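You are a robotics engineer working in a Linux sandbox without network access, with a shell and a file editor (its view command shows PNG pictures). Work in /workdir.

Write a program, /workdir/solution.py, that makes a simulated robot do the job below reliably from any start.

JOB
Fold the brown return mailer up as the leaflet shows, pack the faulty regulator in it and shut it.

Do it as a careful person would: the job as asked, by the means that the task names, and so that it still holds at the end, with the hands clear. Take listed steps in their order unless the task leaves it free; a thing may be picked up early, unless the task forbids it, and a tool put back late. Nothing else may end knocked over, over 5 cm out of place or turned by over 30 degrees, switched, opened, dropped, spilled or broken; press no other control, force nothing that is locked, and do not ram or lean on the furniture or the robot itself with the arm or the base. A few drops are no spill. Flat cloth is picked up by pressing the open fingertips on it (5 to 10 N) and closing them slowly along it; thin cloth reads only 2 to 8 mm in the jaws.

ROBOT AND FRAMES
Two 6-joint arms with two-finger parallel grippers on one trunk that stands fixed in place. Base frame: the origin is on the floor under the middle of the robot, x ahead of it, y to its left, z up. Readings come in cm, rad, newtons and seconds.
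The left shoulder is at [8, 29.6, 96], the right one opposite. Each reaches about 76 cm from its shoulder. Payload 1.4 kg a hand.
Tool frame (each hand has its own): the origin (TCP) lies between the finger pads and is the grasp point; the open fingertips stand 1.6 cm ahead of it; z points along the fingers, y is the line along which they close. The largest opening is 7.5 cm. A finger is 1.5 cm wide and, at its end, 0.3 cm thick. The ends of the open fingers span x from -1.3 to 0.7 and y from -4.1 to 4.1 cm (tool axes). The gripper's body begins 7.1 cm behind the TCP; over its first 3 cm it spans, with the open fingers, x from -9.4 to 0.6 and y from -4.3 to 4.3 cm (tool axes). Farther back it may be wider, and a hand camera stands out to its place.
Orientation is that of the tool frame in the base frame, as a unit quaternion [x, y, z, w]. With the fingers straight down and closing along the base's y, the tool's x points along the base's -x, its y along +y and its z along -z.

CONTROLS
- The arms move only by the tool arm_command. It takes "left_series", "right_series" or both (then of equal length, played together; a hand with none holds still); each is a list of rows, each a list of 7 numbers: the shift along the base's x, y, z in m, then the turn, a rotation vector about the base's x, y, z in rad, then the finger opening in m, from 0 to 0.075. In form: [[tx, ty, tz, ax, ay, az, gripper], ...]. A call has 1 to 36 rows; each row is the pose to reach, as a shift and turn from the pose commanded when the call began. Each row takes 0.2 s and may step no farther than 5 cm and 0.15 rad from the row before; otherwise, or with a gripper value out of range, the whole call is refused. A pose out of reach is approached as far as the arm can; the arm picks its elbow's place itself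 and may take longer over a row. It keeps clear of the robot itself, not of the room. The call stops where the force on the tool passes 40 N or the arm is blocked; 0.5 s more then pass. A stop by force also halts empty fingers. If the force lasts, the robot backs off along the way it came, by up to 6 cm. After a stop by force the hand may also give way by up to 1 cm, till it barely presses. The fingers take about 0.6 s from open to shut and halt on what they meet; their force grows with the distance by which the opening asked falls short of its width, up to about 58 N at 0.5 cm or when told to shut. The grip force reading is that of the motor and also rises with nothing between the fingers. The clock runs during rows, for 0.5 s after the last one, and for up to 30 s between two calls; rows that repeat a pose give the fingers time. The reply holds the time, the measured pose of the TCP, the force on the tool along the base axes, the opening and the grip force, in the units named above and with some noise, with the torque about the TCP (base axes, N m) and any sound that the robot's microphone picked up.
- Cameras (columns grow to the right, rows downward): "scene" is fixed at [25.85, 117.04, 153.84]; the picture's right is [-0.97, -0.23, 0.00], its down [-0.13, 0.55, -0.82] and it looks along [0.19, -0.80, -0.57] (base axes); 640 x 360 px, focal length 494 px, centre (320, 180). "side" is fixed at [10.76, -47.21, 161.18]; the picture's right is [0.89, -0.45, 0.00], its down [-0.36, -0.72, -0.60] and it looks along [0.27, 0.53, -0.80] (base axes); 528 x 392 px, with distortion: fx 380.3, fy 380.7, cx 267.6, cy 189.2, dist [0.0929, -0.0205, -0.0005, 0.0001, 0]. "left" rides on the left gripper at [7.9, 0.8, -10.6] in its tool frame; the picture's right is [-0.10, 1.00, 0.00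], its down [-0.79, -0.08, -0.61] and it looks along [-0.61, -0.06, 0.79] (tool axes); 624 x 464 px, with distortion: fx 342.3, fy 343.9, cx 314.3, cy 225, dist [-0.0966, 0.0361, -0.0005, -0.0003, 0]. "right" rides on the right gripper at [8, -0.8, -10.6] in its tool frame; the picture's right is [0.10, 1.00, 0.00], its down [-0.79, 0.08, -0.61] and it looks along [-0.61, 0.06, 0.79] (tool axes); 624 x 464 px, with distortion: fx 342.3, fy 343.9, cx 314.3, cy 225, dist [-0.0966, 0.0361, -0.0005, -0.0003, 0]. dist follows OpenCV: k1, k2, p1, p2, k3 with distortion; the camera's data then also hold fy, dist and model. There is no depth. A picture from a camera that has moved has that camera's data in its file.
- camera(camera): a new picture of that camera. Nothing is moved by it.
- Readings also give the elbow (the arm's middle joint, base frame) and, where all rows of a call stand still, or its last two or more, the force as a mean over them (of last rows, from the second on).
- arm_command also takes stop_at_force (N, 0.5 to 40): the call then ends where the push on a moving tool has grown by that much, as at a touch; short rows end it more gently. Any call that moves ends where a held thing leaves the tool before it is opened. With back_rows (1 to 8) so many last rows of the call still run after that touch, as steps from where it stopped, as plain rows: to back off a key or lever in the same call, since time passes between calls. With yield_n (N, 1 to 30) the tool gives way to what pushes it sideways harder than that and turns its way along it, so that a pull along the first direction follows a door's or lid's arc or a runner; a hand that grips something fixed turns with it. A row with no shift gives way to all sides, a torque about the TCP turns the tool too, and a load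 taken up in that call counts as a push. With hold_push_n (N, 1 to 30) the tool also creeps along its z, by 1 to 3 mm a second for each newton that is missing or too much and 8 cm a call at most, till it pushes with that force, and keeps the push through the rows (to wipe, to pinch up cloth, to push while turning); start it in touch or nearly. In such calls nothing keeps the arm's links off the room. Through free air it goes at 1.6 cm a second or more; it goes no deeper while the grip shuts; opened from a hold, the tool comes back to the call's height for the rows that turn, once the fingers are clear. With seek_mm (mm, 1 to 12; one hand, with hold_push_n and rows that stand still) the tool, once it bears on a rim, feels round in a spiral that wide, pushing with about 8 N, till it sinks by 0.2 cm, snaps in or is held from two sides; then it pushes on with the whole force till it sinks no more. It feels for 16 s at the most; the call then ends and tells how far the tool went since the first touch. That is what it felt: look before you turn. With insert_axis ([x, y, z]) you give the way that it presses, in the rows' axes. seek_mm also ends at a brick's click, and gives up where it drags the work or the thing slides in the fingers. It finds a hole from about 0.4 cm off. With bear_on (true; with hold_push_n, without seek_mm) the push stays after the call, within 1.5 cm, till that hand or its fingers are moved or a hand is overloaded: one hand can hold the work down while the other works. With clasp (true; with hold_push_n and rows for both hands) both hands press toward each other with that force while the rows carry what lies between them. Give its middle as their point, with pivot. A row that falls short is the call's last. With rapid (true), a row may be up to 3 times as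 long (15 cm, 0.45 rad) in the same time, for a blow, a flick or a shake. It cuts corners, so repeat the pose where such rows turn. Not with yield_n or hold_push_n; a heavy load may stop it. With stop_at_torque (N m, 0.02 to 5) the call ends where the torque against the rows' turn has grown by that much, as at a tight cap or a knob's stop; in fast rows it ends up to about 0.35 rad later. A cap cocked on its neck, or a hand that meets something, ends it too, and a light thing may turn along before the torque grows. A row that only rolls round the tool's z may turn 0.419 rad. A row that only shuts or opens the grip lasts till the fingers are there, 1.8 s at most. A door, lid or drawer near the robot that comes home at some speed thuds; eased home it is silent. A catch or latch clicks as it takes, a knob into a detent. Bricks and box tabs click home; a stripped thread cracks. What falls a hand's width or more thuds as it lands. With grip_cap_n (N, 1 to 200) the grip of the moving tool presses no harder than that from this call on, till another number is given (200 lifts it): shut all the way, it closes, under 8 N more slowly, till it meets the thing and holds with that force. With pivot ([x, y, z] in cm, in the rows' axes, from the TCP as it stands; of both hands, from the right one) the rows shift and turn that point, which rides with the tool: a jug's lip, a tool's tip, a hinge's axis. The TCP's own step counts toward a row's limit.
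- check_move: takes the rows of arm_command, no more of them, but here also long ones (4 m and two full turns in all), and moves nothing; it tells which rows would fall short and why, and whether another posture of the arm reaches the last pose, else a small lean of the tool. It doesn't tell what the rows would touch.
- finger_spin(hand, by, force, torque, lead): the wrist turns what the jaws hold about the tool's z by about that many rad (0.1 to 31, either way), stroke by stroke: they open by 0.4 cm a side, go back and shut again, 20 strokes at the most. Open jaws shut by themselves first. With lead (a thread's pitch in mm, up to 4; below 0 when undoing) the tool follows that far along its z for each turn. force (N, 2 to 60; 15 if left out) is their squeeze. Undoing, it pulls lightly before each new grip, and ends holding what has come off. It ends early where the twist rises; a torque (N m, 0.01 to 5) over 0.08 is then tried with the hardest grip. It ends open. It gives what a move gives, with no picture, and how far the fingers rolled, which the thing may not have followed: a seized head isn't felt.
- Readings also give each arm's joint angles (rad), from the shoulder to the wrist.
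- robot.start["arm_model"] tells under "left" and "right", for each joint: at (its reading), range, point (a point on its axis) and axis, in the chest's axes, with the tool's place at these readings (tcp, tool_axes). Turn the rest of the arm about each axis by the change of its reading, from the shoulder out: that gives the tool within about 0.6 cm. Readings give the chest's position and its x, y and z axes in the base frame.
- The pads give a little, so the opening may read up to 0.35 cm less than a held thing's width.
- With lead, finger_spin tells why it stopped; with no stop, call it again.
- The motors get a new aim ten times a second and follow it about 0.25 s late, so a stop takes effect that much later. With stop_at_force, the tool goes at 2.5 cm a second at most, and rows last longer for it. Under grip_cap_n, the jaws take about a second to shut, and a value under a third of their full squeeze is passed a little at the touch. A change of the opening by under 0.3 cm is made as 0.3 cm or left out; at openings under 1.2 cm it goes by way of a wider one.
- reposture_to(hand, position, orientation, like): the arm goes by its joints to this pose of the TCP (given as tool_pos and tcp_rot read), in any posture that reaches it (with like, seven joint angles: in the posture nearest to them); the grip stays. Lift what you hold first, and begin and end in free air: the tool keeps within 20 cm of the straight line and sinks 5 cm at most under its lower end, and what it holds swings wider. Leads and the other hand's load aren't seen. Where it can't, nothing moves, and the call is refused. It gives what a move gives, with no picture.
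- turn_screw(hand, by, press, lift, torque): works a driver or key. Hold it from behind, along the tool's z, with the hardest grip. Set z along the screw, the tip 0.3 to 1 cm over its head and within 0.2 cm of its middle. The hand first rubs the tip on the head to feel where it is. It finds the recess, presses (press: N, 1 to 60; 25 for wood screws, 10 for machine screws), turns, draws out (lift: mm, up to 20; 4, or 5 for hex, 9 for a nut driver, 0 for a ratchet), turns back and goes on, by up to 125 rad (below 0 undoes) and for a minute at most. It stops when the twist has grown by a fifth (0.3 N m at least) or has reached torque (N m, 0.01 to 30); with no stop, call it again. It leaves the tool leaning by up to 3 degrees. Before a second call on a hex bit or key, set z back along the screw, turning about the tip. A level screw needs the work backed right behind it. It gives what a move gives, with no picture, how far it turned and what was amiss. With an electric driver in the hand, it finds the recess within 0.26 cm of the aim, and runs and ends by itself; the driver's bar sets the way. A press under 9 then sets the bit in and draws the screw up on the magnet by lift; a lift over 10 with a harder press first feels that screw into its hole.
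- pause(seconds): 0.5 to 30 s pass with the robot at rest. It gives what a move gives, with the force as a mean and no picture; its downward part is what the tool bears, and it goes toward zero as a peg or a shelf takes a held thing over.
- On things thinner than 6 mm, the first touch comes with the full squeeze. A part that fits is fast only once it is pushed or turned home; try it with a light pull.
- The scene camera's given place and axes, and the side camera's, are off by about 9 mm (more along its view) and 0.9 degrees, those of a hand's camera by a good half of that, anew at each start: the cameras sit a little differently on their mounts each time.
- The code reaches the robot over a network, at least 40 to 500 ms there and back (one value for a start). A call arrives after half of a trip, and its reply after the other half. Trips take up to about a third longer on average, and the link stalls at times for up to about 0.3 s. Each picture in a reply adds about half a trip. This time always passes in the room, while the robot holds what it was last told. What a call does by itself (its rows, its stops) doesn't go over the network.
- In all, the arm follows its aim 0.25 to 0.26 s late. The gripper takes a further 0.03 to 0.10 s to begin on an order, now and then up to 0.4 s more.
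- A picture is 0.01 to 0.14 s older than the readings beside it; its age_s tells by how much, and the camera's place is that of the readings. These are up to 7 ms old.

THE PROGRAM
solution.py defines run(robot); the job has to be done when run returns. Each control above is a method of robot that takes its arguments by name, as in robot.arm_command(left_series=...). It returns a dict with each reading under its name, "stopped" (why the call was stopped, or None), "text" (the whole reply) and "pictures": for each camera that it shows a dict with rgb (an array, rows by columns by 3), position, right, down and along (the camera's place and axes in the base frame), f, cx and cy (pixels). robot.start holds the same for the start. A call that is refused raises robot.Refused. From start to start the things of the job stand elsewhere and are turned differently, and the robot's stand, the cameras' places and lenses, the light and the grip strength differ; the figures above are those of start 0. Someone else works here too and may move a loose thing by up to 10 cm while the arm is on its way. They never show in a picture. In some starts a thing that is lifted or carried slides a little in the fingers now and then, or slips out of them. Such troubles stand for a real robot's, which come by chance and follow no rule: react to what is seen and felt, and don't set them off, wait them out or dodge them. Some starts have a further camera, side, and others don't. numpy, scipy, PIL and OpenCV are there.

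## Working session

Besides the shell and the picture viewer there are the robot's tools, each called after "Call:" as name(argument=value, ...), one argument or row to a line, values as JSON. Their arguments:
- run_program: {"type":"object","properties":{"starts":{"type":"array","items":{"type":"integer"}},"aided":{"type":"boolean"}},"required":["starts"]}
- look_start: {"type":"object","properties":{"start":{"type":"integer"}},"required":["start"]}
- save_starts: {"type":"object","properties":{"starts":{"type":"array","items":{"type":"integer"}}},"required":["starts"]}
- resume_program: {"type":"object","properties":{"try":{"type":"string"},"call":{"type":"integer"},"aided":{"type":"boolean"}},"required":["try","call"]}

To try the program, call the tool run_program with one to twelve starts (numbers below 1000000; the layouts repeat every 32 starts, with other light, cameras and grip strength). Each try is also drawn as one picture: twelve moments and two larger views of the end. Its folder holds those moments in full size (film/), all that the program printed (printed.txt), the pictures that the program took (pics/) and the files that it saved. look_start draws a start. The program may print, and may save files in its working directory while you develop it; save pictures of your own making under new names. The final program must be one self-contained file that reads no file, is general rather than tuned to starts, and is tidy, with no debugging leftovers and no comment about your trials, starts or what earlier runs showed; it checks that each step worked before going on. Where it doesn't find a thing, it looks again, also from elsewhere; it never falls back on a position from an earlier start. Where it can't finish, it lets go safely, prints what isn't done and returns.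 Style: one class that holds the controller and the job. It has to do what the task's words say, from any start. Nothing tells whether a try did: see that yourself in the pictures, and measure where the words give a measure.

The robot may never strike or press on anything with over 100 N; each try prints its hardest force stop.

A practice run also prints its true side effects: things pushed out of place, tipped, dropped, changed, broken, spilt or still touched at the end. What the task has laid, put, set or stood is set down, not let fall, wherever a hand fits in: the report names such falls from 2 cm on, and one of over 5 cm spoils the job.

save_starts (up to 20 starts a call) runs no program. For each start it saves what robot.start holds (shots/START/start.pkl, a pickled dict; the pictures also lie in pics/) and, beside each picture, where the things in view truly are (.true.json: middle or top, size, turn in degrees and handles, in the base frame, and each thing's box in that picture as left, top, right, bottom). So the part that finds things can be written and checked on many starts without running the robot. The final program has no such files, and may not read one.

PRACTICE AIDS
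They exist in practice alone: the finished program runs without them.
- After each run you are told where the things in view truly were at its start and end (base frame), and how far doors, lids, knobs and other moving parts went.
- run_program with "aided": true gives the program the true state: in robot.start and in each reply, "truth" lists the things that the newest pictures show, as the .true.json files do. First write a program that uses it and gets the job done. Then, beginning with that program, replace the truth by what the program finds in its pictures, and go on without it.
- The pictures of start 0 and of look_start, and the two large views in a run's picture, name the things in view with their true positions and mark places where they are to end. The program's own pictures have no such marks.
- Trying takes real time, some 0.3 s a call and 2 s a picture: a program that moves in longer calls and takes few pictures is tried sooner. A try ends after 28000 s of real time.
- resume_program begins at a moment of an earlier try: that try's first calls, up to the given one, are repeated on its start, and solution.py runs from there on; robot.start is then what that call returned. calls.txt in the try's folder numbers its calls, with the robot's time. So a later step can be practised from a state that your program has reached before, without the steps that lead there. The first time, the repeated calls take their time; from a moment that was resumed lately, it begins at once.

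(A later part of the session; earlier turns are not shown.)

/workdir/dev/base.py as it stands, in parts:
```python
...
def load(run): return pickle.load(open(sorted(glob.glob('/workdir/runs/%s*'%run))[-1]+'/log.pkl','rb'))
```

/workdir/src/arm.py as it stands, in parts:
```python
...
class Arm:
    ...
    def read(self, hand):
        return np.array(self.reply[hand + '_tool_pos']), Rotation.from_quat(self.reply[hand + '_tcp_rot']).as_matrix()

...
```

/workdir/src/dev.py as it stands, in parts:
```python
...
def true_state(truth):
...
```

```bash
cd /workdir && cat src/job.py src/dev.py dev/g5.py dev/g6.py dev/b.py dev/st.py dev/mont.py dev/base.py
```

```text
SIDE = {'L': -1, 'R': 1}
WORKER = {'L': 'left', 'R': 'right'}


def vec(*v):
    return np.array(v, float)


def finger(side, opening):
    """The end of the pad on this side of the tool."""
    return TIP + (0, side * opening / 2, 0)


def backed_off(pose, by):
    return pose._replace(place=pose.place - by * pose.turn[:, 2], push=np.zeros(3))


class Job:
    # ---- the mailer's frame: x along the floor, y toward the lid, z up from the table

    def angle(self, name):
        return deg(self.x[crease(name)])

    def panel(self, name, **angles):
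        """Turn and shift from the flat blank to a panel in the mailer's frame, if these creases stood so."""
        x = self.x.copy()
        x[POSE] = 0, 0, CARD / 2, 0, 0, 0
        for panel, angle in angles.items():
            x[crease(panel)] = rad(angle)
        R, t = panel_frames(x)
        return R[PANEL[name]], t[PANEL[name]]

    def on_panel(self, name, point, **angles):
        R, t = self.panel(name, **angles)
        return R @ point + t

    def placed(self, poses, stand=None):
        """Poses from the mailer's frame into the base frame."""
        x, y, yaw = self.x[[0, 1, 5]] if stand is None else stand
        frame = rotv(yaw * UP)
        return [pose._replace(place=vec(x, y, TABLE) + frame @ pose.place, turn=frame @ pose.turn, push=frame @ pose.push)
                for pose in poses]

    def approach(self, hand, make, moving=None, **options):
        """Go to the first of the poses, look, and give the commands for the rest as things then stand."""
        self.travel(hand, self.plan(hand, self.placed(make()), moving)[0], **options)
        self.look(hand)
        return self.plan(hand, self.placed(make()), moving)[1:]

    def park(self, hand):
        side = 1 if hand == 'left' else -1
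        self.travel(hand, (vec(30, side * 48, 96), down(side * 30, 15), None))

    def hold(self, hand, place, turn, force=18):
        """Press the floor on the table with shut fingers."""
        touch = Pose(vec(*place, CARD), turn, push=-4 * UP)
        above, *way = self.approach(hand, lambda: [backed_off(touch, 8), backed_off(touch, 1), touch, touch,
                                                   touch._replace(push=-force * UP)])
        self.move(hand, *self.rows(hand, [above], 2, 0.1), *self.rows_after(hand, above, way, 0.6))
        self.show(hand, 'hold')  # DEV

    def let_go(self, hand, by=7):
        p, R = self.read(hand)
        self.move(hand, (p + 0.3 * UP, R, None), (p + 1.5 * UP, R, None), (p + 1.5 * UP - by * R[:, 2], R, None), step=1.5)

    def peel(self, hand, name, hinge, outward, length, heading, pitch, squeeze, press, upto=47):
        """Pin the card just inside a crease with one finger and curl the panel up with the other."""
        hinge, outward = vec(*hinge, CARD), vec(*outward, 0)
        s, wide = np.sign(rotz(heading)[:, 1] @ outward), length + 1.9

        def pose(roll, opening, height=0.0, push=0 * UP, span=length + 1):
            return Pose(hinge - outward + height * UP, down(heading, pitch, s * roll), opening, vec(0.5, -s * (span / 2 + 0.1), 1.6), push)
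        poses = [pose(-3, wide, 3, span=wide), pose(-3.5, wide, 0, -5 * UP, wide), pose(-3.5, wide, 0, -press * UP)]
        poses += [pose(roll, length - 0.4, 0, -press * UP - (squeeze - 9) * outward * (roll >= 0)) for roll in np.r_[-3.5, 0, 2, 4, np.linspace(8, upto, 8)]]
        poses += [pose(upto, 7.5, 0, -5 * UP, 7.5), pose(upto, 7.5, 1, span=7.5), pose(upto / 2, 7.5, 7, span=7.5)]
        touch, pin, pinch, *way = self.approach(hand, lambda: poses, name, grip_cap_n=squeeze)
        self.move(hand, touch, touch, pin, step=0.6)
        self.move(hand, *[pinch] * 6)
        self.move(hand, *way[:-3], *[way[-4]] * 5); self.T(hand, 'peak', fit=False)
        self.move(hand, *way[-3:], step=1.5, grip_cap_n=200)
        self.look(hand, 'peeled')

    def fold_back_wall(self):
        worker, holder = HANDS

        def pose(a, y=10.1, lean=55, force=0.0):
            panel = 'tuck' if y > 21.92 else 'lid' if y > 10.965 else 'back'
            R, t = self.panel(panel, back=a, lid=min(a, np.interp(y, [11, 24], [0, 12])))
            return Pose(R @ (-3, y, -np.interp(a, [120, 170], [0.5, 0.2])) + t, down(0, 15, -lean), push=force * R[:, 2])

        def poses():
            edge = self.on_panel('tuck', (-3, 26.6, 0))[1]
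            way = [Pose(vec(-3, edge + ahead, height), down(0, 15, -45)) for ahead, height in ((3, 5), (1.2, 1.3), (-0.3, 0.5))]
            way += [pose(a, 5.645 + np.interp(a, [0, 40, 65, 115], [19.6, 18.3, 18, 4.5]), np.interp(a, [50, 70, 110, 150], [45, 55, 50, 30]),
                         np.interp(a, [60, 115, 150], [0, 5, 10])) for a in np.arange(6, 157, 5)]
            way += [pose(165, lean=27, force=11), pose(176, lean=25, force=12)]
            way += [pose(a, lean=lean) for a, lean in ((155, 30), (140, 38), (125, 45), (110, 52), (95, 55), (80, 55))]
            return way + [Pose(vec(-3, 14, 6), down(0, 15, -55))]
        self.approach(worker, poses, 'back')
        self.hold(holder, (-1, -4), down(0, 20, 55))
        way = self.plan(worker, self.placed(poses()), 'back')[1:]
        self.move(worker, *way[:-9]); self.T(worker, 'peak', fit=False)
        self.let_go(holder, 12); self.T(worker, 'peak', fit=False)
        self.move(worker, *way[-9:-7]); self.wait(20); self.T(worker, 'peak', fit=False); self.show(worker)
        self.move(worker, *way[-7:])
        self.expect(crease('back'), rad(90), rad(5))
        self.look(worker, 'set')

    def fold_front_wall(self):
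        holder, worker = HANDS

        def pose(a, lean=50, force=0.0):
            R, t = self.panel('front', front=a)
            reach, behind = np.interp(a, [20, 50, 120], [4.1, 3.9, 4.5]), np.interp(a, [20, 50, 120, 170], [1.2, 0.45, 0.45, 0.2])
            return Pose(R @ (2.5, -5.645 - reach, -behind) + t, down(0, 8, lean), push=force * R[:, 2])

        def poses():
            rest = self.angle('front')
            under = pose(rest)
            way = [under._replace(place=under.place + shift) for shift in ((0, -5, 4), (0, -2, 0.2), (0, -0.3, 0))]
            way += [pose(a, 50, np.interp(a, [rest, rest + 15, 120, 150], [1, 5, 5, 9])) for a in np.linspace(rest, 150, 20)]
            way += [pose(162, 48, 12), pose(172, 46, 14), pose(172, 46, 14)]
            return way + [pose(a, lean) for a, lean in ((155, 32), (140, 36), (125, 40), (110, 44), (95, 48), (80, 48))] + way[:1]
        self.approach(worker, poses, 'front')
        self.hold(holder, (-2.5, 0.5), down(0, 30, 0), 18)
        way = self.plan(worker, self.placed(poses()), 'front')[1:]
        self.move(worker, *way[:-7]); self.wait(20); self.T(worker, 'peak', fit=False)
        self.move(worker, *way[-7:])
        self.let_go(holder, 10)
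        self.expect(crease('front'), rad(90), rad(5))
        self.look(worker, 'set')
        if self.angle('front') < 75:
            raise Hitch('front')

    def carry_by_front(self, hand, goal, x=-2.8):
        """Take the front wall between the fingers and set the mailer down at the goal (x, y, turn)."""
        def pose(reach, opening):
            return Pose(self.on_panel('front', (x, -5.645 - reach, 0)), down(0, 15, 90 - self.angle('front')), opening)
        self.move(hand, *self.approach(hand, lambda: [pose(9, 4), pose(6, 4), pose(2.5, 4), *[pose(2.5, 0)] * 3], 'floor'), step=1.5)
        begin, end, held = self.x[[0, 1, 5]], vec(goal[0], goal[1], rad(goal[2])), pose(2.5, 0)
        way = [self.placed([held._replace(place=held.place + UP)], stand)[0] for stand in np.linspace(begin, end, 14)]
        way += self.placed([held, *[pose(2.5, 4)] * 3, pose(9, 4)], end)
        self.move(hand, *self.plan(hand, way, 'floor'), step=2, turn=0.08)
        self.expect([0, 1, 5], end, [1, 1, 0.05])

    def wait(self, seconds):
        self.reply = self.robot.pause(seconds=seconds)
        self.note('move')  # DEV

    def fold_ear(self, wall, side, peak=145):
        hand, s, name = WORKER[side], SIDE[side], wall + 'ear' + side
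        blade = np.array([(-1.5, -0.45, 0.3), (-1.5, 0.45, 0.3), (0.6, -0.45, 0.3), (0.6, 0.45, 0.3), (0.6, 0, 1.6), (-0.8, 0, 1.6)])

        def pose(a, behind=0.0):
            R, t = self.panel(name, **{name: a})
            if wall == 'front':
                turn = down(90, 20, s * np.interp(a, [30, 120], [40, 30]))
            else:
                turn = down(90 - s * np.interp(a, [0, 90], [12, 25]), np.interp(a, [-30, 20, 110, 145], [22, 5, 3, 15]), s * 54)
            offset = ((blade - TIP) @ turn.T @ R[:, 2]).max() + CARD / 2 + behind
            return Pose(R @ (s * 12.7, -7.7 if wall == 'front' else 7.7, -offset) + t, turn, push=2 * R[:, 2])

        def poses():
            begin, end = pose(self.angle(name), 1.5), pose(70)
            return [backed_off(begin, 4), begin, *map(pose, np.linspace(self.angle(name), peak, 14)), pose(115), pose(90), end, backed_off(end, 6)]
        way = self.approach(hand, poses, name)
        self.move(hand, *way[:-4], *[way[-5]] * 8); self.T(hand, 'peak', fit=False)  # DEV
        self.move(hand, *way[-4:])
        self.look(hand, 'set')

    def roll_in(self, side):
        hand, s = WORKER[side], SIDE[side]
        outer, top, inner = (name + side for name in ('outer', 'top', 'inner'))

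        def pose(a, bend, lean, opening=0.0, force=3.0, behind=0.0, reach=4.0):
            share = np.interp(bend, [25, 90, 180], [5, 55, 90])
            R, t = self.panel(inner, **{outer: a, top: share, inner: bend - share})
            place = R @ (s * (15.305 + reach), -1, -CARD / 2 - behind) + t
            return Pose(np.maximum(place, (-99, -99, 0.3)), down(90, 20, s * lean), opening, finger(s, opening), force * R[:, 2])

        def poses():
            bend = self.angle(top) + self.angle(inner)
            begin = Pose(self.on_panel(inner, (s * 22, -1, 0)) * (1, 1, 0) + 0.5 * UP, down(90, 20, s * 48))
            way = [begin._replace(place=begin.place + 4 * UP), begin]
            way += [pose(a, bend + 7 * min(a / 15, 1), np.interp(a, [30, 90], [48, 30]), behind=np.interp(a, [0, 30], [1.5, 0.3]), force=1.5)
                    for a in np.linspace(self.angle(outer), 89, 12)]
            way += [pose(88, b, lean, opening, behind=0.2) for b, lean, opening in ((45, 25, 0), (58, 20, 0), (58, 18, 3), (58, 16, 5.5), (62, 15, 7))]
            for b in np.arange(72, 181, 12):
                inside = pose(90, b, 0).place
                way.append(pose(90, b, np.interp(b, [70, 150], [15, 0]), 9.46 - s * inside[0] + np.interp(b, [70, 120, 180], [1.5, 0.2, -0.3]), 5))
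            return way
        way = self.approach(hand, poses, outer)
        for a, b in ((0, 18), (18, 21), (21, 24), (24, 26), (26, 28)):
            self.move(hand, *way[a:b]); self.T(hand, 'roll', fit=False); self.show(hand)
        self.move(hand, *[(None, None, 0)] * 4); self.T(hand, 'pinch', fit=False); self.show(hand)
        p, R = self.aim[hand]
        self.move(hand, *[(None, None, 4)] * 3, (p - 8 * R[:, 2], R, 4))
        self.look(hand, 'set')
import pickle
np.set_printoptions(precision=2, suppress=True, linewidth=170)
TRUE={'front wall':'front','back wall':'back','lid':'lid','tuck flap':'tuck'}
for _w,_s in (('left','L'),('right','R')):
    TRUE.update({_w+' outer wall':'outer'+_s,_w+' wall top':'top'+_s,_w+' inner wall':'inner'+_s,_w+' lid wing':'wing'+_s,_w+' front ear':'frontear'+_s,_w+' back ear':'backear'+_s})
def true_state(truth):
    ang={TRUE[t['name'][20:]]:t['now'] for t in truth or [] if 'now' in t and t['name'][20:] in TRUE}
    m=[t for t in truth or [] if t['name']=='brown return mailer']; pose=None
    if m:
        pose=np.r_[m[0]['centre'],m[0]['yaw'],m[0]['tilt']]
        if m[0]['tilt']==0:
            ys=[]
            for t in truth:
                k=TRUE.get(t['name'][20:])
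                if k in('outerL','outerR','front','back') or (k in('topL','topR','innerL','innerR','lid','tuck')):
                    a=AXIS[PANEL[k]]; ys.append(wrap(deg(np.arctan2(t['axis'][1],t['axis'][0])-np.arctan2(a[1],a[0]))-pose[3]))
            if ys: pose[3]+=np.clip(np.median(ys),-.5,.5)
    return pose,ang
class Dev:
    n=0; last={}; truth=None; use_truth=False
    def start_dev(self):
        self.log=[]
        if 'RESUME' in globals():
            self.__dict__.update(pickle.loads(RESUME))
    def note(self,kind,**kw):
        self.n+=1; r=self.reply
        extra=[l for l in r['text'].split('\n') if not l.startswith(('left_','right_','clock','chest')) and 'joints allow' not in l and 'stops so far' not in l] if kind=='move' else []
        if extra or (kind=='move' and r['stopped']): print('  #%d'%self.n,r['stopped'],extra)
        st={k:v for k,v in self.__dict__.items() if k not in('log','robot','reply','arm')}
        self.log.append(dict(kind=kind,n=self.n,state=pickle.dumps(st),r={k:v for k,v in r.items() if k not in('pictures','arm_model')},**kw))
    def restate(self):
        self.log[-1]['state']=pickle.dumps({k:v for k,v in self.__dict__.items() if k not in('log','robot','reply','arm')})
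    def save(self): pickle.dump(self.log,open('log.pkl','wb'))
    def pic(self,cam,tag=''):
        r=self.robot.camera(camera=cam); self.truth=r.get('truth')
        if 'left_tool_pos' in r: self.reply=r
        self.note('pic',tag=tag,cam=cam,pic=r['pictures'][cam],truth=self.truth)
        return r['pictures'][cam]
    def take_truth(self):
        pose,ang=true_state(self.truth)
        if pose is not None:
            self.expect([0,1,2,5],[pose[0],pose[1],max(pose[2],74.135),rad(pose[3])],[.04,.04,.04,rad(.25)])
            self.expect([3,4],0,rad(.1+pose[4]))
        for k,v in ang.items(): self.expect(crease(k),rad(v),rad(.2))
    def T(self,cam,tag='',fit=True,tips=False):
        "picture, truth into the estimate, calibrate"
        pic=self.pic(cam,tag); self.take_truth(); s=''
        if cam in HANDS and fit:
            self.moved_on(cam)
            if tips: s+='tips %s '%self.seat_camera(cam,pic)
            p0=self.tool(cam)[0]
            self.x,I,n=self.fit(cam,pic,colour_maps(pic['rgb']),self.x,(40,30,24,16,10,6,4,3,3)); self.P=np.linalg.inv(I)
            s+='n%d %.1f'%(n,np.linalg.norm(self.tool(cam)[0]-p0))
        self.restate(); pose,ang=true_state(self.truth)
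        print('#%d'%self.n,tag,cam[0],pose is not None and '(%.1f %.1f %.0f%s)'%(*pose[[0,1,3]],' t%d'%pose[4] if pose[4] else ''),' '.join('%s %.0f'%(k,ang[k]) for k in PANEL if k in ang and abs(ang[k]-self.last.get(k,0))>1.5),s); self.last=dict(self.last,**{k:v for k,v in ang.items() if abs(v-self.last.get(k,0))>1.5}); self.restate()
        return ang
    def B(self,x,y,z=0): return np.r_[self.x[:2],TABLE]+rotv([0,0,self.x[5]])@[x,y,z]
    def Bv(self,*v): return rotv([0,0,self.x[5]])@np.array(v,float)
    def inB(self,p): return rotv([0,0,-self.x[5]])@(p-np.r_[self.x[:2],TABLE])
    def D(self,heading=0,pitch=0,roll=0): return down(deg(self.x[5])+heading,pitch,roll)
    def W(self,h,p,R,g=None,pt=TIP,F=None):
        return (*self.aim_for(h,self.B(*p),R,np.array(pt,float),None if F is None else self.Bv(*F)),g)
    def mv(self,h,*way,**kw): return self.go({h:list(way)},**kw)
    def look(self,h,tag=''): return self.T(h,tag)
    def show(self,h,tag='',pt=TIP):
        p,R=self.tool(h); print('#%d'%self.n,tag,h,'tip',self.inB(p+R@np.array(pt,float)),'F',rotv([0,0,-self.x[5]])@self.force(h),'w',self.reply[h+'_width'])
class X(Dev,Job,Arm,See):
    def __init__(self,robot):
        self.start_arms(robot); self.start_estimate(); self.start_dev()
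def run(robot):
    c=X(robot)
    try:
        c.fold_front_wall(); c.park('right'); c.carry_by_front('left',(43,17,-90)); c.look('left')
        c.peel('left','topL',(-15.305,-1),(-1,0),5.2,90,20,11,25,35)
        c.peel('left','topR',(15.305,-1),(1,0),5.2,90,20,11,25,35); c.T('scene')
        if abs(deg(c.x[5])+90)>10: raise Hitch('moved')
        c.park('left'); c.hold('right',(3,0),down(135,25,0))
        c.fold_ear('front','L'); c.fold_ear('back','L'); c.T('scene')
        c.let_go('right'); c.park('right'); c.park('left'); c.hold('left',(-2,0),down(90,15,-25))
        c.fold_ear('front','R'); c.fold_ear('back','R'); c.T('scene')
        c.roll_in('R'); c.T('scene')
    except Hitch as e: print('HITCH',e)
    finally: c.save()
def run(robot):
    c=X(robot)
    try:
        c.let_go('right'); c.park('right'); c.park('left'); c.hold('left',(-2,0),down(90,15,-20))
        c.fold_ear('front','R',100); c.fold_ear('front','R',100); c.fold_ear('front','R',100,5); c.fold_ear('front','R',100,25);  c.fold_ear('front','R',125,10); 
        c.reply=robot.pause(seconds=30); c.note('move'); c.T('right',fit=False)
    except Hitch as e: print('HITCH',e)
    finally: c.save()
"""b.py exp.py [RUN CALL]: build solution.py from src + experiment, optionally with the state of an earlier try"""
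import sys,pickle,glob
d=pickle.load(open('/workdir/shots/0/start.pkl','rb'))
src='MODEL=%r\n'%d['arm_model']
if len(sys.argv)>2:
    r=sorted(glob.glob('/workdir/runs/%s*'%sys.argv[2]))[-1]
    e=[e for e in pickle.load(open(r+'/log.pkl','rb')) if e['n']==int(sys.argv[3])][0]
    src+='RESUME=%r\n'%e['state']; print(r,e['kind'],e['r']['clock'])
src+=''.join(open('/workdir/src/'+f).read()+'\n' for f in ['geo.py','arm.py','see.py','job.py','dev.py'])+open('/workdir/dev/'+sys.argv[1]).read()
compile(src,'s','exec'); open('/workdir/solution.py','w').write(src)
exec(open('/workdir/dev/base.py').read())
L=load(sys.argv[1]); c=offline(21)
for n in map(int,sys.argv[2:]):
    e=[e for e in L if e['n']==n][0]; c.__dict__.update(pickle.loads(e['state'])); c.reply=e['r']; B=rotv([0,0,-c.x[5]])
    for h in HANDS:
        p,R=c.tool(h); print(n,h,'tip',c.inB(p+R@TIP),'z',B@R[:,2],'x',B@R[:,0],'F',B@c.force(h),'w',e['r'][h+'_width'],e['r'][h+'_grip_force'])
import sys,glob,os,pickle
from PIL import Image, ImageDraw
# usage: mont.py run cols width n1 n2 a-b ...   (call numbers of pictures; none = all)
run=sys.argv[1]; cols=int(sys.argv[2]); W=int(sys.argv[3])
d=sorted(glob.glob(f'/workdir/runs/{run}*'))[-1]
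L=[e for e in pickle.load(open(d+'/log.pkl','rb')) if e['kind']=='pic']
if len(sys.argv)>4:
    want=[]
    for a in sys.argv[4:]:
        if '-' in a: lo,hi=map(int,a.split('-')); want+=range(lo,hi+1)
        else: want.append(int(a))
    L=[e for e in L if e['n'] in want]
Hh=int(W*464/624)
im=Image.new('RGB',(W*cols,Hh*((len(L)+cols-1)//cols)))
for i,e in enumerate(L):
    a=Image.fromarray(e['pic']['rgb']); k=min(W/a.width,Hh/a.height); a=a.resize((int(a.width*k),int(a.height*k)),Image.LANCZOS)
    ImageDraw.Draw(a).text((4,4),'%d %s %s'%(e['n'],e['cam'],e['tag']),fill='yellow',stroke_width=1,stroke_fill='black'); im.paste(a,(i%cols*W,i//cols*Hh))
im.save('/workdir/dev/m.png'); print(len(L),im.size)
import pickle,sys,glob
_d=pickle.load(open('/workdir/shots/0/start.pkl','rb')); MODEL=_d['arm_model']
for _f in ['geo.py','arm.py','see.py','job.py','dev.py']: exec(open('/workdir/src/'+_f).read())
class Fake:
    def __init__(s,d): s.start=d
def offline(start=0): return X(Fake(pickle.load(open('/workdir/shots/%d/start.pkl'%start,'rb'))))
def load(run): return pickle.load(open(sorted(glob.glob('/workdir/runs/%s*'%run))[-1]+'/log.pkl','rb'))
```

```bash
cd /workdir && cat src/see.py; cat dev/f1.py; cat dev/ear.py
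```

```text
PLAY_SIZE = rad(np.array([.15, .15, .15, .4, .5, .5]))
FINGER_CORNER = np.array([[0.7, -3.87, 1.4], [0.7, 3.87, 1.4]])


def colour_maps(rgb):
    """How brown and how bright each pixel is, and where the dark grippers are."""
    smooth = cv2.GaussianBlur(rgb.astype(np.float32), (0, 0), 0.7) + 6
    brown, bright = np.log(smooth[..., 0] / smooth[..., 2]), np.log(smooth.mean(2))
    level = np.percentile(bright, 85)
    grey = np.median(brown[(bright > level - 0.3) & (brown < np.percentile(brown[bright > level - 0.3], 20) + 0.1)])
    dark = ((bright < level - 0.72) & (brown < grey + 0.22)) | (bright < level - 1.45)
    dark = cv2.morphologyEx(dark.astype(np.uint8), cv2.MORPH_OPEN, np.ones((7, 7), np.uint8))
    return brown - grey, bright - level, cv2.dilate(dark, np.ones((5, 5), np.uint8)).astype(np.float32)


def find_fingertip(rgb, pixel, reach=36, zoom=4):
    """The topmost point of the dark finger near this pixel, if the ground behind it is bright."""
    u, v = np.round(pixel).astype(int)
    patch = rgb[v - reach:v + reach + 10, u - reach:u + reach, 0].astype(np.float32)
    patch = cv2.resize(patch, None, fx=zoom, fy=zoom, interpolation=cv2.INTER_CUBIC)
    ground, finger = np.median(patch[:reach * zoom // 2]), np.percentile(patch[-10 * zoom:], 15)
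    if ground < finger * 1.6 + 15:
        return None
    mask = (patch < (ground + finger) / 2).astype(np.uint8)
    mask = cv2.morphologyEx(mask, cv2.MORPH_OPEN, cv2.getStructuringElement(cv2.MORPH_ELLIPSE, (15, 15)))
    count, labels, stats, _ = cv2.connectedComponentsWithStats(mask)
    if count < 2:
        return None
    ys, xs = np.nonzero(labels == 1 + stats[1:, 4].argmax())
    if ys.min() < 2:
        return None
    return np.array([xs[ys < ys.min() + 3 * zoom].mean() + .5, ys.min()]) / zoom - .5 + (u - reach, v - reach)


class See:
    def start_estimate(self):
        self.x = np.zeros(STATES)
        spread = np.full(STATES, rad(0.1))
        self.x[2], spread[:3] = TABLE + CARD / 2, 0.05
        for hand in HANDS:
            spread[OFFSET[hand]], spread[PLAY[hand]] = rad(np.array([.6, .6, .8, 2, 2, 2])), PLAY_SIZE
            spread[MOUNT[hand]] = [.3, .3, .3, .008, .008, .008]
        self.P = np.diag(spread ** 2)
        self.seen_from = {hand: self.joints(hand) for hand in HANDS}

    def expect(self, index, value, spread):
        """Forget what was known of these states and take a new guess."""
        index = np.atleast_1d(np.arange(STATES)[index])
        self.P[index, :] = self.P[:, index] = 0
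        self.P[index, index] = np.square(spread)
        if value is not None:
            self.x[index] = value

    def view(self, hand, pic, x):
        """Turn and place of a hand's camera, and its shift and turn for each state."""
        (R, t), (p0, R0), (p1, R1) = given_view(pic), self.read(hand), self.tool(hand, x)
        mount = x[MOUNT[hand]]
        t = p1 + R1 @ (R0.T @ (t - p0) + mount[:3])
        _, _, axes, points = self.forward(hand, self.joints(hand) + self.misreading(hand, x))
        J = np.zeros((6, STATES))
        J[:, OFFSET[hand]] = J[:, PLAY[hand]] = np.vstack([np.cross(axes, t - points).T, axes.T])
        J[:, MOUNT[hand]] = np.kron(np.eye(2), R1)
        return (R1 @ rotv(mount[3:]) @ R0.T @ R, t), J

    def edge_model(self, pic, view, frames):
        """The edges that should show: panel, point on the blank, way across in the picture, and what lies either side."""
        count = len(RIM_PANEL)
        panel, face = np.tile(RIM_PANEL, 2), np.repeat([1., -1.], count)
        local, outward = np.tile(RIM_POINT, (2, 1)) + face[:, None] * UP * CARD / 2, np.tile(RIM_NORMAL, (2, 1))
        point, out = carry(frames, panel, local), carry(frames, panel, outward, False)
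        normal = frames[0][panel, :, 2] * face[:, None]
        sight = unit(view[1] - point)
        face_shows, cut_shows = (normal * sight).sum(1), (out * sight).sum(1)
        pixel = project(pic, view, point)
        height, width = pic['rgb'].shape[:2]
        depth = (point - view[1]) @ view[0][:, 2]
        cut_width = cut_shows * CARD * pic['f'] / np.maximum(depth, 1)
        keep = ((face_shows > 0.08) & ((cut_width < 0.7) | (cut_width > 1.5))) | ((face_shows <= 0.08) & (cut_width > 0.7))
        keep &= (depth > 3) & (np.abs(pixel - (width / 2, height / 2)) < (width / 2 - 4, height / 2 - 4)).all(1)
        panel, local, point, out, normal, pixel, face_shows, cut_width = (
            a[keep] for a in (panel, local, point, out, normal, pixel, face_shows, cut_width))
        along = project(pic, view, point + 0.02 * np.cross(normal, out)) - pixel
        across = unit(along[:, ::-1] * (1, -1) + 1e-12)
        inward = np.where(face_shows[:, None] > 0.08, out, normal)
        across *= np.sign(((pixel - project(pic, view, point - 0.02 * inward)) * across).sum(1))[:, None]
        hits = cast(frames, view[1], point - view[1])
        hits[np.arange(len(panel)), panel] = np.inf
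        seen = hits.min(1, initial=np.inf) > 0.995
        rim = (face_shows > 0.08) & (cut_width > 1.5)
        on_card = np.zeros(len(panel), bool)
        if len(panel):
            for reach in (1.5, 4):
                on_card |= np.isfinite(cast(frames, view[1], rays_of(pic, view, pixel + reach * across)).min(1))
        # kind 0: face | table, 1: face | cut, 2: cut | table, 3: cut | card, 4: face | card
        kind = np.where(rim, 1, np.where(face_shows > 0.08, 4 * on_card, 2 + on_card))
        return panel[seen], local[seen], pixel[seen], across[seen], kind[seen]

    def edge_rows(self, pic, view, J_view, frames, x, panel, local, across):
        """The edges' pixels, and how far each state moves them across."""
        point = carry(frames, panel, local)
        pixel = project(pic, view, point)
        slope = np.stack([((project(pic, view, point + e * 1e-3) - pixel) * across).sum(1) for e in np.eye(3)], 1) * 1e3
        J = -np.c_[slope, np.cross(point - view[1], slope)] @ J_view
        J[:, POSE] = np.c_[slope, np.cross(point - x[:3], slope)]
        every = np.arange(1, len(PANELS))
        axes, pivots = carry(frames, every, AXIS[1:], False), carry(frames, every, PIVOT[1:])
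        J[:, CREASES] = CHAIN[panel] * (np.cross(axes, point[:, None] - pivots) * slope[:, None]).sum(2)
        return pixel, J

    def edge_strength(self, maps, pixel, across, kind, offsets):
        """How much the picture looks like each edge at these offsets across it (0 to 1), and where it is hidden."""
        def sample(image, shift):
            at = (pixel[:, None] + (offsets + shift)[None, :, None] * across[:, None]).astype(np.float32)
            return cv2.remap(image, at[..., 0], at[..., 1], cv2.INTER_LINEAR, borderMode=cv2.BORDER_REPLICATE)
        brown, bright, hidden = maps
        fades = sample(brown, -1.5) - sample(brown, 1.5)
        lightens = sample(bright, 1.2) - sample(bright, -1.2)
        bare = np.clip((0.4 - sample(brown, 3.5)) / 0.15, 0, 1)
        card = np.clip((sample(brown, -3) - 0.15) / 0.15, 0, 1)
        strength = np.choose(kind[:, None], [fades / 0.25 * bare * card, -lightens / 0.4 * card,
                                             (lightens / 0.5 + np.maximum(fades, 0) / 0.6) * bare,
                                             lightens / 0.4, np.abs(lightens) / 0.2])
        hidden = np.maximum(sample(hidden, -2), sample(hidden, 2)) > 0.1
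        return np.where(hidden, 0, np.tanh(np.maximum(strength, 0))), hidden

    def fit(self, hand, pic, maps, x, rounds=(24, 16, 10, 6, 4, 3, 3)):
        """Pull the estimate, beginning at x, onto the picture's edges."""
        x, prior = x.copy(), np.linalg.inv(self.P)
        information = prior
        for widest in rounds:
            (view, J_view), frames = self.view(hand, pic, x), panel_frames(x)
            panel, local, pixel, across, kind = self.edge_model(pic, view, frames)
            if len(panel) < 5:
                return x, information, 0
            _, J = self.edge_rows(pic, view, J_view, frames, x, panel, local, across)
            reach = np.clip(3 * np.sqrt(((J @ self.P) * J).sum(1)), 3, widest)
            offsets = np.arange(-widest - .5, widest + .6, 0.5)
            strength, _ = self.edge_strength(maps, pixel, across, kind, offsets)
            a, b, c = strength[:, :-2], strength[:, 1:-1], strength[:, 2:]
            peak = np.where((b >= a) & (b > c) & (b > 0.2) & (np.abs(offsets[1:-1]) <= reach[:, None]), b, 0)
            where = offsets[1:-1] + 0.25 * np.clip((a - c) / np.minimum(a - 2 * b + c, -1e-6), -1, 1)
            change = np.zeros(STATES)
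            for share in (0.6, 0.4, 0.3, 0.25):
                width = np.maximum(reach * share, 0.9)
                miss = where - (J @ change)[:, None]
                vote = peak ** 2 * np.exp(-0.5 * (miss / width[:, None]) ** 2)
                total = vote.sum(1) + 1e-9
                weight = total / (total + 0.15) / (1.6 * width) ** 2
                information = prior + J.T @ (J * weight[:, None])
                change = np.linalg.solve(information, J.T @ (weight * (vote * where).sum(1) / total) - prior @ (x - self.x))
            x += change
        return x, information, (total / (total + 0.15)).sum()

    def seat_camera(self, hand, pic):
        """Refine the camera's seat by where the open fingertips show."""
        def pixels(x):
            p, R = self.tool(hand, x)
            return project(pic, self.view(hand, pic, x)[0], p + FINGER_CORNER @ R.T)
        expected = pixels(self.x)
        found = [find_fingertip(pic['rgb'], pixel) for pixel in expected]
        if any(tip is None for tip in found):
            return False
        H = np.zeros((4, STATES))
        for i in range(STATES)[MOUNT[hand]]:
            H[:, i] = (pixels(self.x + 1e-4 * np.eye(STATES)[i]) - expected).ravel() / 1e-4
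        miss, S = (np.array(found) - expected).ravel(), H @ self.P @ H.T + 1.5 ** 2 * np.eye(4)
        if miss @ np.linalg.solve(S, miss) > 20:
            return False
        gain = np.linalg.solve(S, H @ self.P).T
        self.x, self.P = self.x + gain @ miss, self.P - gain @ H @ self.P
        return True

    def moved_on(self, hand):
        """The joints' play is only partly what it was at the last look."""
        q = self.joints(hand)
        kept = np.ones(STATES)
        kept[PLAY[hand]] = 0.85 * np.exp(-np.linalg.norm(q - self.seen_from[hand]) / 0.8)
        self.seen_from[hand] = q
        self.x, self.P = self.x * kept, self.P * np.outer(kept, kept)
        self.P[PLAY[hand], PLAY[hand]] += np.diag((1 - kept[PLAY[hand]] ** 2) * PLAY_SIZE ** 2)

def calib(c):
    c.T('scene')
    for h,views in (('left',[((40,18,90),0,0,0),((42,26,84),30,20,0),((40,12,84),-50,20,10),((44,20,82),-10,10,-25)]),('right',[((42,0,88),40,20,0),((38,4,84),0,10,20),((42,6,84),80,25,0)])):
        for i,(p,a,b,r) in enumerate(views):
            c.mv(h,(np.array(p,float),down(a,b,r),7.5)); c.T(h,tips=i<2)
        c.mv(h,(np.array([34,36 if h=='left' else -20,92.]),down(0,10),7.5))
        print(h,deg(c.x[OFFSET[h]]),c.x[MOUNT[h]])
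def run(robot):
    c=X(robot)
    try:
        calib(c)
        R=c.D(-20,10,-15)
        c.mv('left',c.W('left',(-3,2,3),R,0),c.W('left',(-3,2,.27),R,0,F=(0,0,-26)),step=1.5); c.show('left')
        for tilt,pitch,N in [(8,15,10),(8,15,13),(4,15,13),(8,5,13)]:
            R=c.D(0,pitch,tilt); pt=(0.5,-3.75,1.6)
            c.mv('right',c.W('right',(-3,-12.3,7),R,7.5,pt),c.W('right',(-3,-12.3,1.5),R,7.5,pt)); c.T('right')
            c.mv('right',c.W('right',(-3,-12.3,0),R,7.5,pt,(0,0,-2)),c.W('right',(-3,-10.95,0),R,7.5,pt,(0,N,-1)),step=.5); c.show('right','',pt)
            a0=0
            for a1 in (12,24,40,60):
                way=[]
                for a in np.arange(a0+4,a1+.1,4):
                    t=rad(a); n=N*np.interp(a,[0,20,45,60],[1,1,.6,.45])
                    way.append(c.W('right',(-3,-5.645-5.3*np.cos(t),5.3*np.sin(t)-a/60),R,7.5,pt,(0,n,np.interp(a,[0,12,25],[1,2.5,0]))))
                c.mv('right',*way); a0=a1; an=c.T('right',fit=False); c.show('right',a1,pt)
                if an.get('front',0)<2: break
            else: break
    finally: c.save()
exec(open('/workdir/dev/base.py').read())
c=offline(21)
for h in HANDS: c.reply[h+'_joint angles']=[1.2 if h=='right' else -1.2,0,0,1.5,1,1.57,0] if 0 else [-1.0,0,0,1.5,1,1.57,0]
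G=np.array([(h,p,r) for h in range(-30,91,10) for p in range(-10,46,5) for r in range(0,71,5)],float)
for k in ('front','back'): c.x[crease(k)]=rad(88)
for a in (-30,10,50,90,120,150):
    tot=None
    for side in 'LR':
        s=SIDE[side]; hand=WORKER[side]; name='backear'+side
        c.x[crease(name)]=rad(a); c.x[crease('frontear'+side)]=rad(78)
        R,t=c.panel(name); place=R@(s*12.6,7.9,-.6)+t
        T=np.array([down(90+s*h,p,s*r) for h,p,r in G])
        for stand in ((42,10,-90),(45,21,-90)):
            c.x[[0,1,5]]=stand[0],stand[1],rad(stand[2]); F=rotz(stand[2]); P=vec(stand[0],stand[1],74)+F@place; RR=F@T
            q,m=c.inverse(hand,P-RR@TIP,RR); gap=c.clearance(hand,q,0,FINGER_ENDS,name)
            ce,r=c.balls(hand,q,0); own=(distance_to_panels(panel_frames(c.x),ce[:,4:])-r[4:]).min(1)
            sc=np.minimum(np.minimum(gap,own+1.0),m*10)
            tot=sc if tot is None else np.minimum(tot,sc)
    o=np.argsort(-tot)[:6]; print(a,' | '.join('%d %d %d: %.1f'%(*G[i],tot[i]) for i in o))
```

```bash
cd /workdir && cat runs/036_start21/printed.txt | cut -c1-200 | tail -45; python3 dev/mont.py 036 3 420 92-98; python3 dev/st.py 036 92 93 94 95
```

```text
#48  r (43.9 16.0 -2) front 20 back 89 tuck 18 backearL -32 backearR -32 n63 0.1
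#50  l (43.9 16.0 -2)  n135 0.3
#51 hold left tip [-3.31  0.72  0.07] F [-6.24  1.12 26.9 ] w 0.0
   plan right front tilt 8 margin 0.24 gap -0.1 26 33
#54 peak r (44.1 16.5 -1) front 160 frontearL -77 frontearR -77 
#57 set r (44.1 16.5 -1) front 96 frontearL -44 frontearR -44 n48 0.1
#60  l (44.1 16.5 -1)  n97 0.1
#63  l (43.4 17.3 -90) front 93 back 84 n105 0.2
#65  l (43.4 17.3 -90)  n74 0.4
#69 peak l (43.5 17.3 -89) topL 4 innerL 35 
#71 peeled l (43.6 17.1 -89) topL -1 innerL 12 n68 0.1
#73  l (43.6 17.1 -89)  n50 0.4
#77 peak l (43.6 17.0 -89) topR 5 innerR 36 
#79 peeled l (43.6 17.5 -90) topR -0 innerR 14 n37 0.4
#80  s (43.6 17.5 -90)  
#83  r (43.6 17.5 -90)  n164 0.2
#84 hold right tip [ 3.61 -0.69 -0.01] F [ 4.1 -4.4 22. ] w 0.0
#86  l (43.6 17.5 -90)  n101 0.3
#88 peak l (43.7 17.5 -90) front 84 frontearL 143 
#90 set l (43.7 17.5 -90) frontearL 78 n130 0.2
#92  l (43.7 17.5 -90)  n53 0.2
#94 peak l (43.7 17.5 -90)  
#96 set l (43.7 17.5 -90)  n109 0.3
#97  s (43.7 17.5 -90)  
#102  l (43.7 17.5 -90)  n178 0.1
#103 hold left tip [-2.15 -0.43  0.13] F [-4.52 -2.77 22.8 ] w 0.0
#105  r (43.9 17.2 -90)  n105 0.2
#107 peak r (44.0 17.2 -90) frontearR 146 
#109 set r (44.0 17.2 -90) frontearR 80 n123 0.2
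#111  r (44.0 17.2 -90)  n61 0.2
#113 peak r (44.0 17.2 -90)  
#115 set r (44.0 17.2 -90)  n101 0.2
#116  s (44.0 17.2 -90)  
#118  r (44.0 17.2 -90)  n115 0.1
#120 roll r (44.0 17.2 -90) back 82 outerR 59 topR 10 innerR 17 frontearR 83 
#120  right tip [ 9.09 -1.19  7.26] F [ 4.6 -4.8  0.8] w 7.03
#122 roll r (44.0 17.2 -90) outerR 65 
#122  right tip [ 8.81 -1.6   4.37] F [ 1.1 -0.7  0.2] w 5.42
#124 roll r (44.0 17.2 -90) outerR 57 topR 17 innerR 27 
#124  right tip [10.35 -1.71  2.88] F [ 4.6 -0.7  7.1] w 4.01
  #125 stopped in row 2 (right hand): the held thing left the tool; the commanded pose is now the measured one ['stopped in row 2 (right hand): the held thing left the tool; the commanded pose is now 
HITCH stopped in row 2 (right hand): the held thing left the tool; the commanded pose is now the measured one
4 (1260, 624)
92 left tip [-13.46   8.07   3.88] z [ 0.65  0.52 -0.55] x [ 0.48 -0.84 -0.24] F [ 0.89 -2.9   2.8 ] w 0.0 43.2
92 right tip [ 3.63 -0.76 -0.  ] z [-0.24  0.34 -0.91] x [ 0.66 -0.63 -0.41] F [ 0.68 -3.3  22.2 ] w 0.0 38.9
93 left tip [-6.1   3.51  2.45] z [ 0.6   0.57 -0.56] x [ 0.59 -0.79 -0.16] F [-1.19  2.71 -3.3 ] w 0.0 42.9
93 right tip [ 3.62 -0.74 -0.  ] z [-0.24  0.34 -0.91] x [ 0.66 -0.63 -0.41] F [ 1.39 -2.41 22.  ] w 0.0 38.7
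94 left tip [-6.12  3.47  2.45] z [ 0.6   0.57 -0.56] x [ 0.6  -0.79 -0.16] F [-1.2  2.7 -3.3] w 0.0 42.9
94 right tip [ 3.62 -0.73 -0.  ] z [-0.24  0.34 -0.91] x [ 0.67 -0.62 -0.41] F [ 1.4 -2.4 22. ] w 0.0 38.7
95 left tip [-14.82   0.12   5.91] z [ 0.72  0.37 -0.59] x [ 0.43 -0.9  -0.03] F [-0.3  0.2 -2.7] w 0.0 42.8
95 right tip [ 3.62 -0.73 -0.  ] z [-0.24  0.34 -0.91] x [ 0.67 -0.62 -0.41] F [ 3.  -3.1 22.3] w 0.0 38.3
```

View /workdir/dev/m.png

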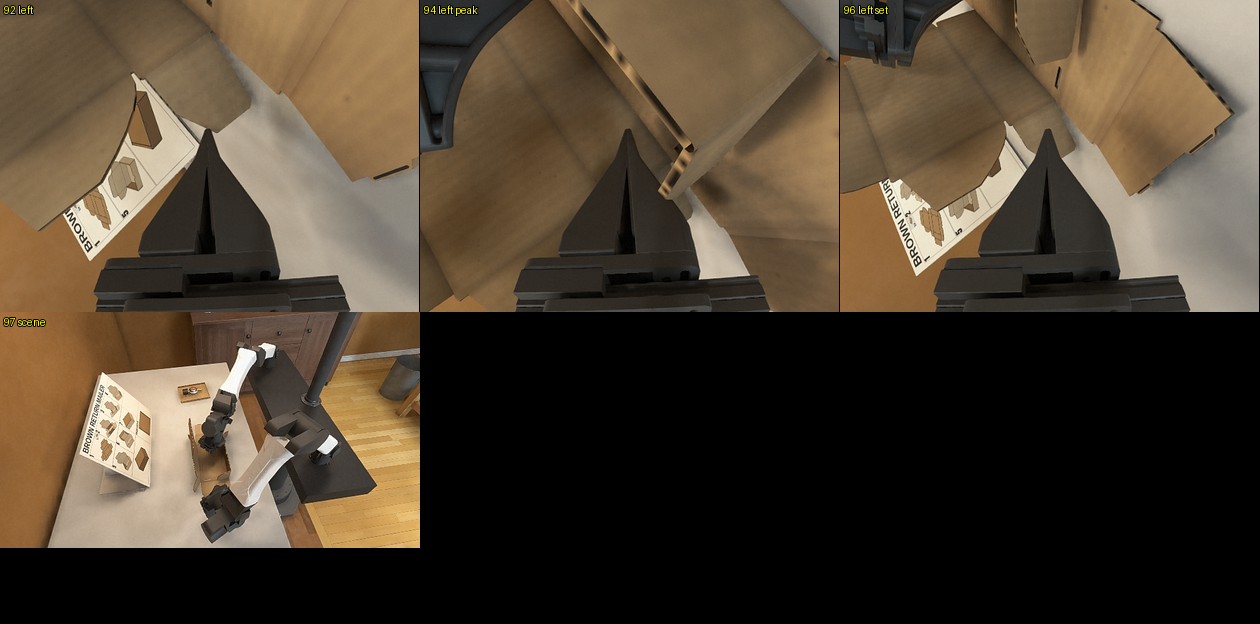

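```bash
cd /workdir
python3 - <<'E'
exec(open('/workdir/dev/base.py').read())
L=load('036')
for n in (124,125):
    e=[e for e in L if e['n']==n][0]; r=e['r']; print(n,{k:r[k] for k in ('left_tool_pos','left_contact_force','right_width','right_grip_force')})
print(r['text'][:900]); print(list(r))
for n in (80,90,97,109,116):
    e=[e for e in L if e['n']==n][0]; print(n,{k:round(v) for k,v in true_state(e['truth'])[1].items()})
E
```

```text
124 {'left_tool_pos': [43.2, 20.2, 75.9], 'left_contact_force': [-1.4, 3.8, 20.6], 'right_width': 4.01, 'right_grip_force': 1.0}
125 {'left_tool_pos': [43.45, 20.01, 76.26], 'left_contact_force': [-1.0, 0.2, 4.4], 'right_width': 2.5, 'right_grip_force': 4.7}
clock: 286.4
left_tool_pos: [43.45, 20.01, 76.26]
left_tcp_rot: [-0.04, 0.943, -0.264, 0.197]
left_contact_force: [-1.0, 0.2, 4.4]
left_moment: [-0.1, -0.04, -0.01]
left_width: 0.0
left_grip_force: 42.9
left_joint angles: [0.033, 0.597, 0.0, 2.161, -0.096, 1.082, 0.239]
left_elbow: [22.78, 29.41, 117.81]
right_tool_pos: [42.07, 6.94, 79.05]
right_tcp_rot: [0.01, 0.983, -0.059, 0.175]
right_contact_force: [0.5, 1.2, 4.1]
right_moment: [-0.07, 0.21, -0.03]
right_width: 2.5
right_grip_force: 4.7
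right_joint angles: [0.846, 1.141, 0.0, 0.813, 1.04, 1.913, 0.841]
right_elbow: [23.2, -10.51, 107.0]
right joints allow a turn about the tool's z of: [1.222, -2.967]
chest position: [-0.01, 0.01, 96.0]
chest axes: [[1.0, 0.0, 0.0001], [0.0, 1.0, 0.0], [-0.0001, 0.0, 1.0]]
stopped in row 2 (right hand): the held thing left the tool; the commanded pose is now the measured one
['stopped', 'text', 'clock', 'left_tool_pos', 'left_tcp_rot', 'left_contact_force', 'left_moment', 'left_width', 'left_grip_force', 'left_joint angles', 'left_elbow', 'right_tool_pos', 'right_tcp_rot', 'right_contact_force', 'right_moment', 'right_width', 'right_grip_force', 'right_joint angles', 'right_elbow', "right joints allow a turn about the tool's z of", 'chest position', 'chest axes', 'stopped in row 2 (right hand)', 'truth']
80 {'innerR': 14, 'topR': 0, 'wingR': 0, 'outerR': 0, 'frontearR': -44, 'backearR': -31, 'lid': 0, 'front': 93, 'back': 84, 'tuck': 18, 'wingL': 0, 'frontearL': -44}
90 {'front': 83, 'frontearL': 78, 'back': 84, 'topL': 0, 'outerR': 0, 'innerL': 12, 'outerL': 0, 'frontearR': -44, 'backearR': -31, 'topR': 0, 'wingL': 0, 'lid': 0, 'backearL': -31}
97 {'front': 83, 'innerL': 12, 'topL': 0, 'outerL': 0, 'back': 84, 'frontearL': 78, 'outerR': 0, 'backearL': -32, 'frontearR': -44, 'wingL': 0, 'backearR': -31, 'topR': 0, 'lid': -1}
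109 {'front': 82, 'frontearL': 78, 'back': 84, 'frontearR': 80, 'outerL': 0, 'topR': 0, 'innerR': 14, 'outerR': 0, 'backearL': -32, 'topL': 0, 'lid': -1, 'wingR': 0, 'wingL': 0}
116 {'front': 82, 'innerR': 14, 'topR': 0, 'frontearL': 78, 'back': 83, 'outerR': 0, 'frontearR': 80, 'outerL': 0, 'backearR': -32, 'wingR': 0, 'backearL': -32, 'topL': 0, 'lid': -1}
```

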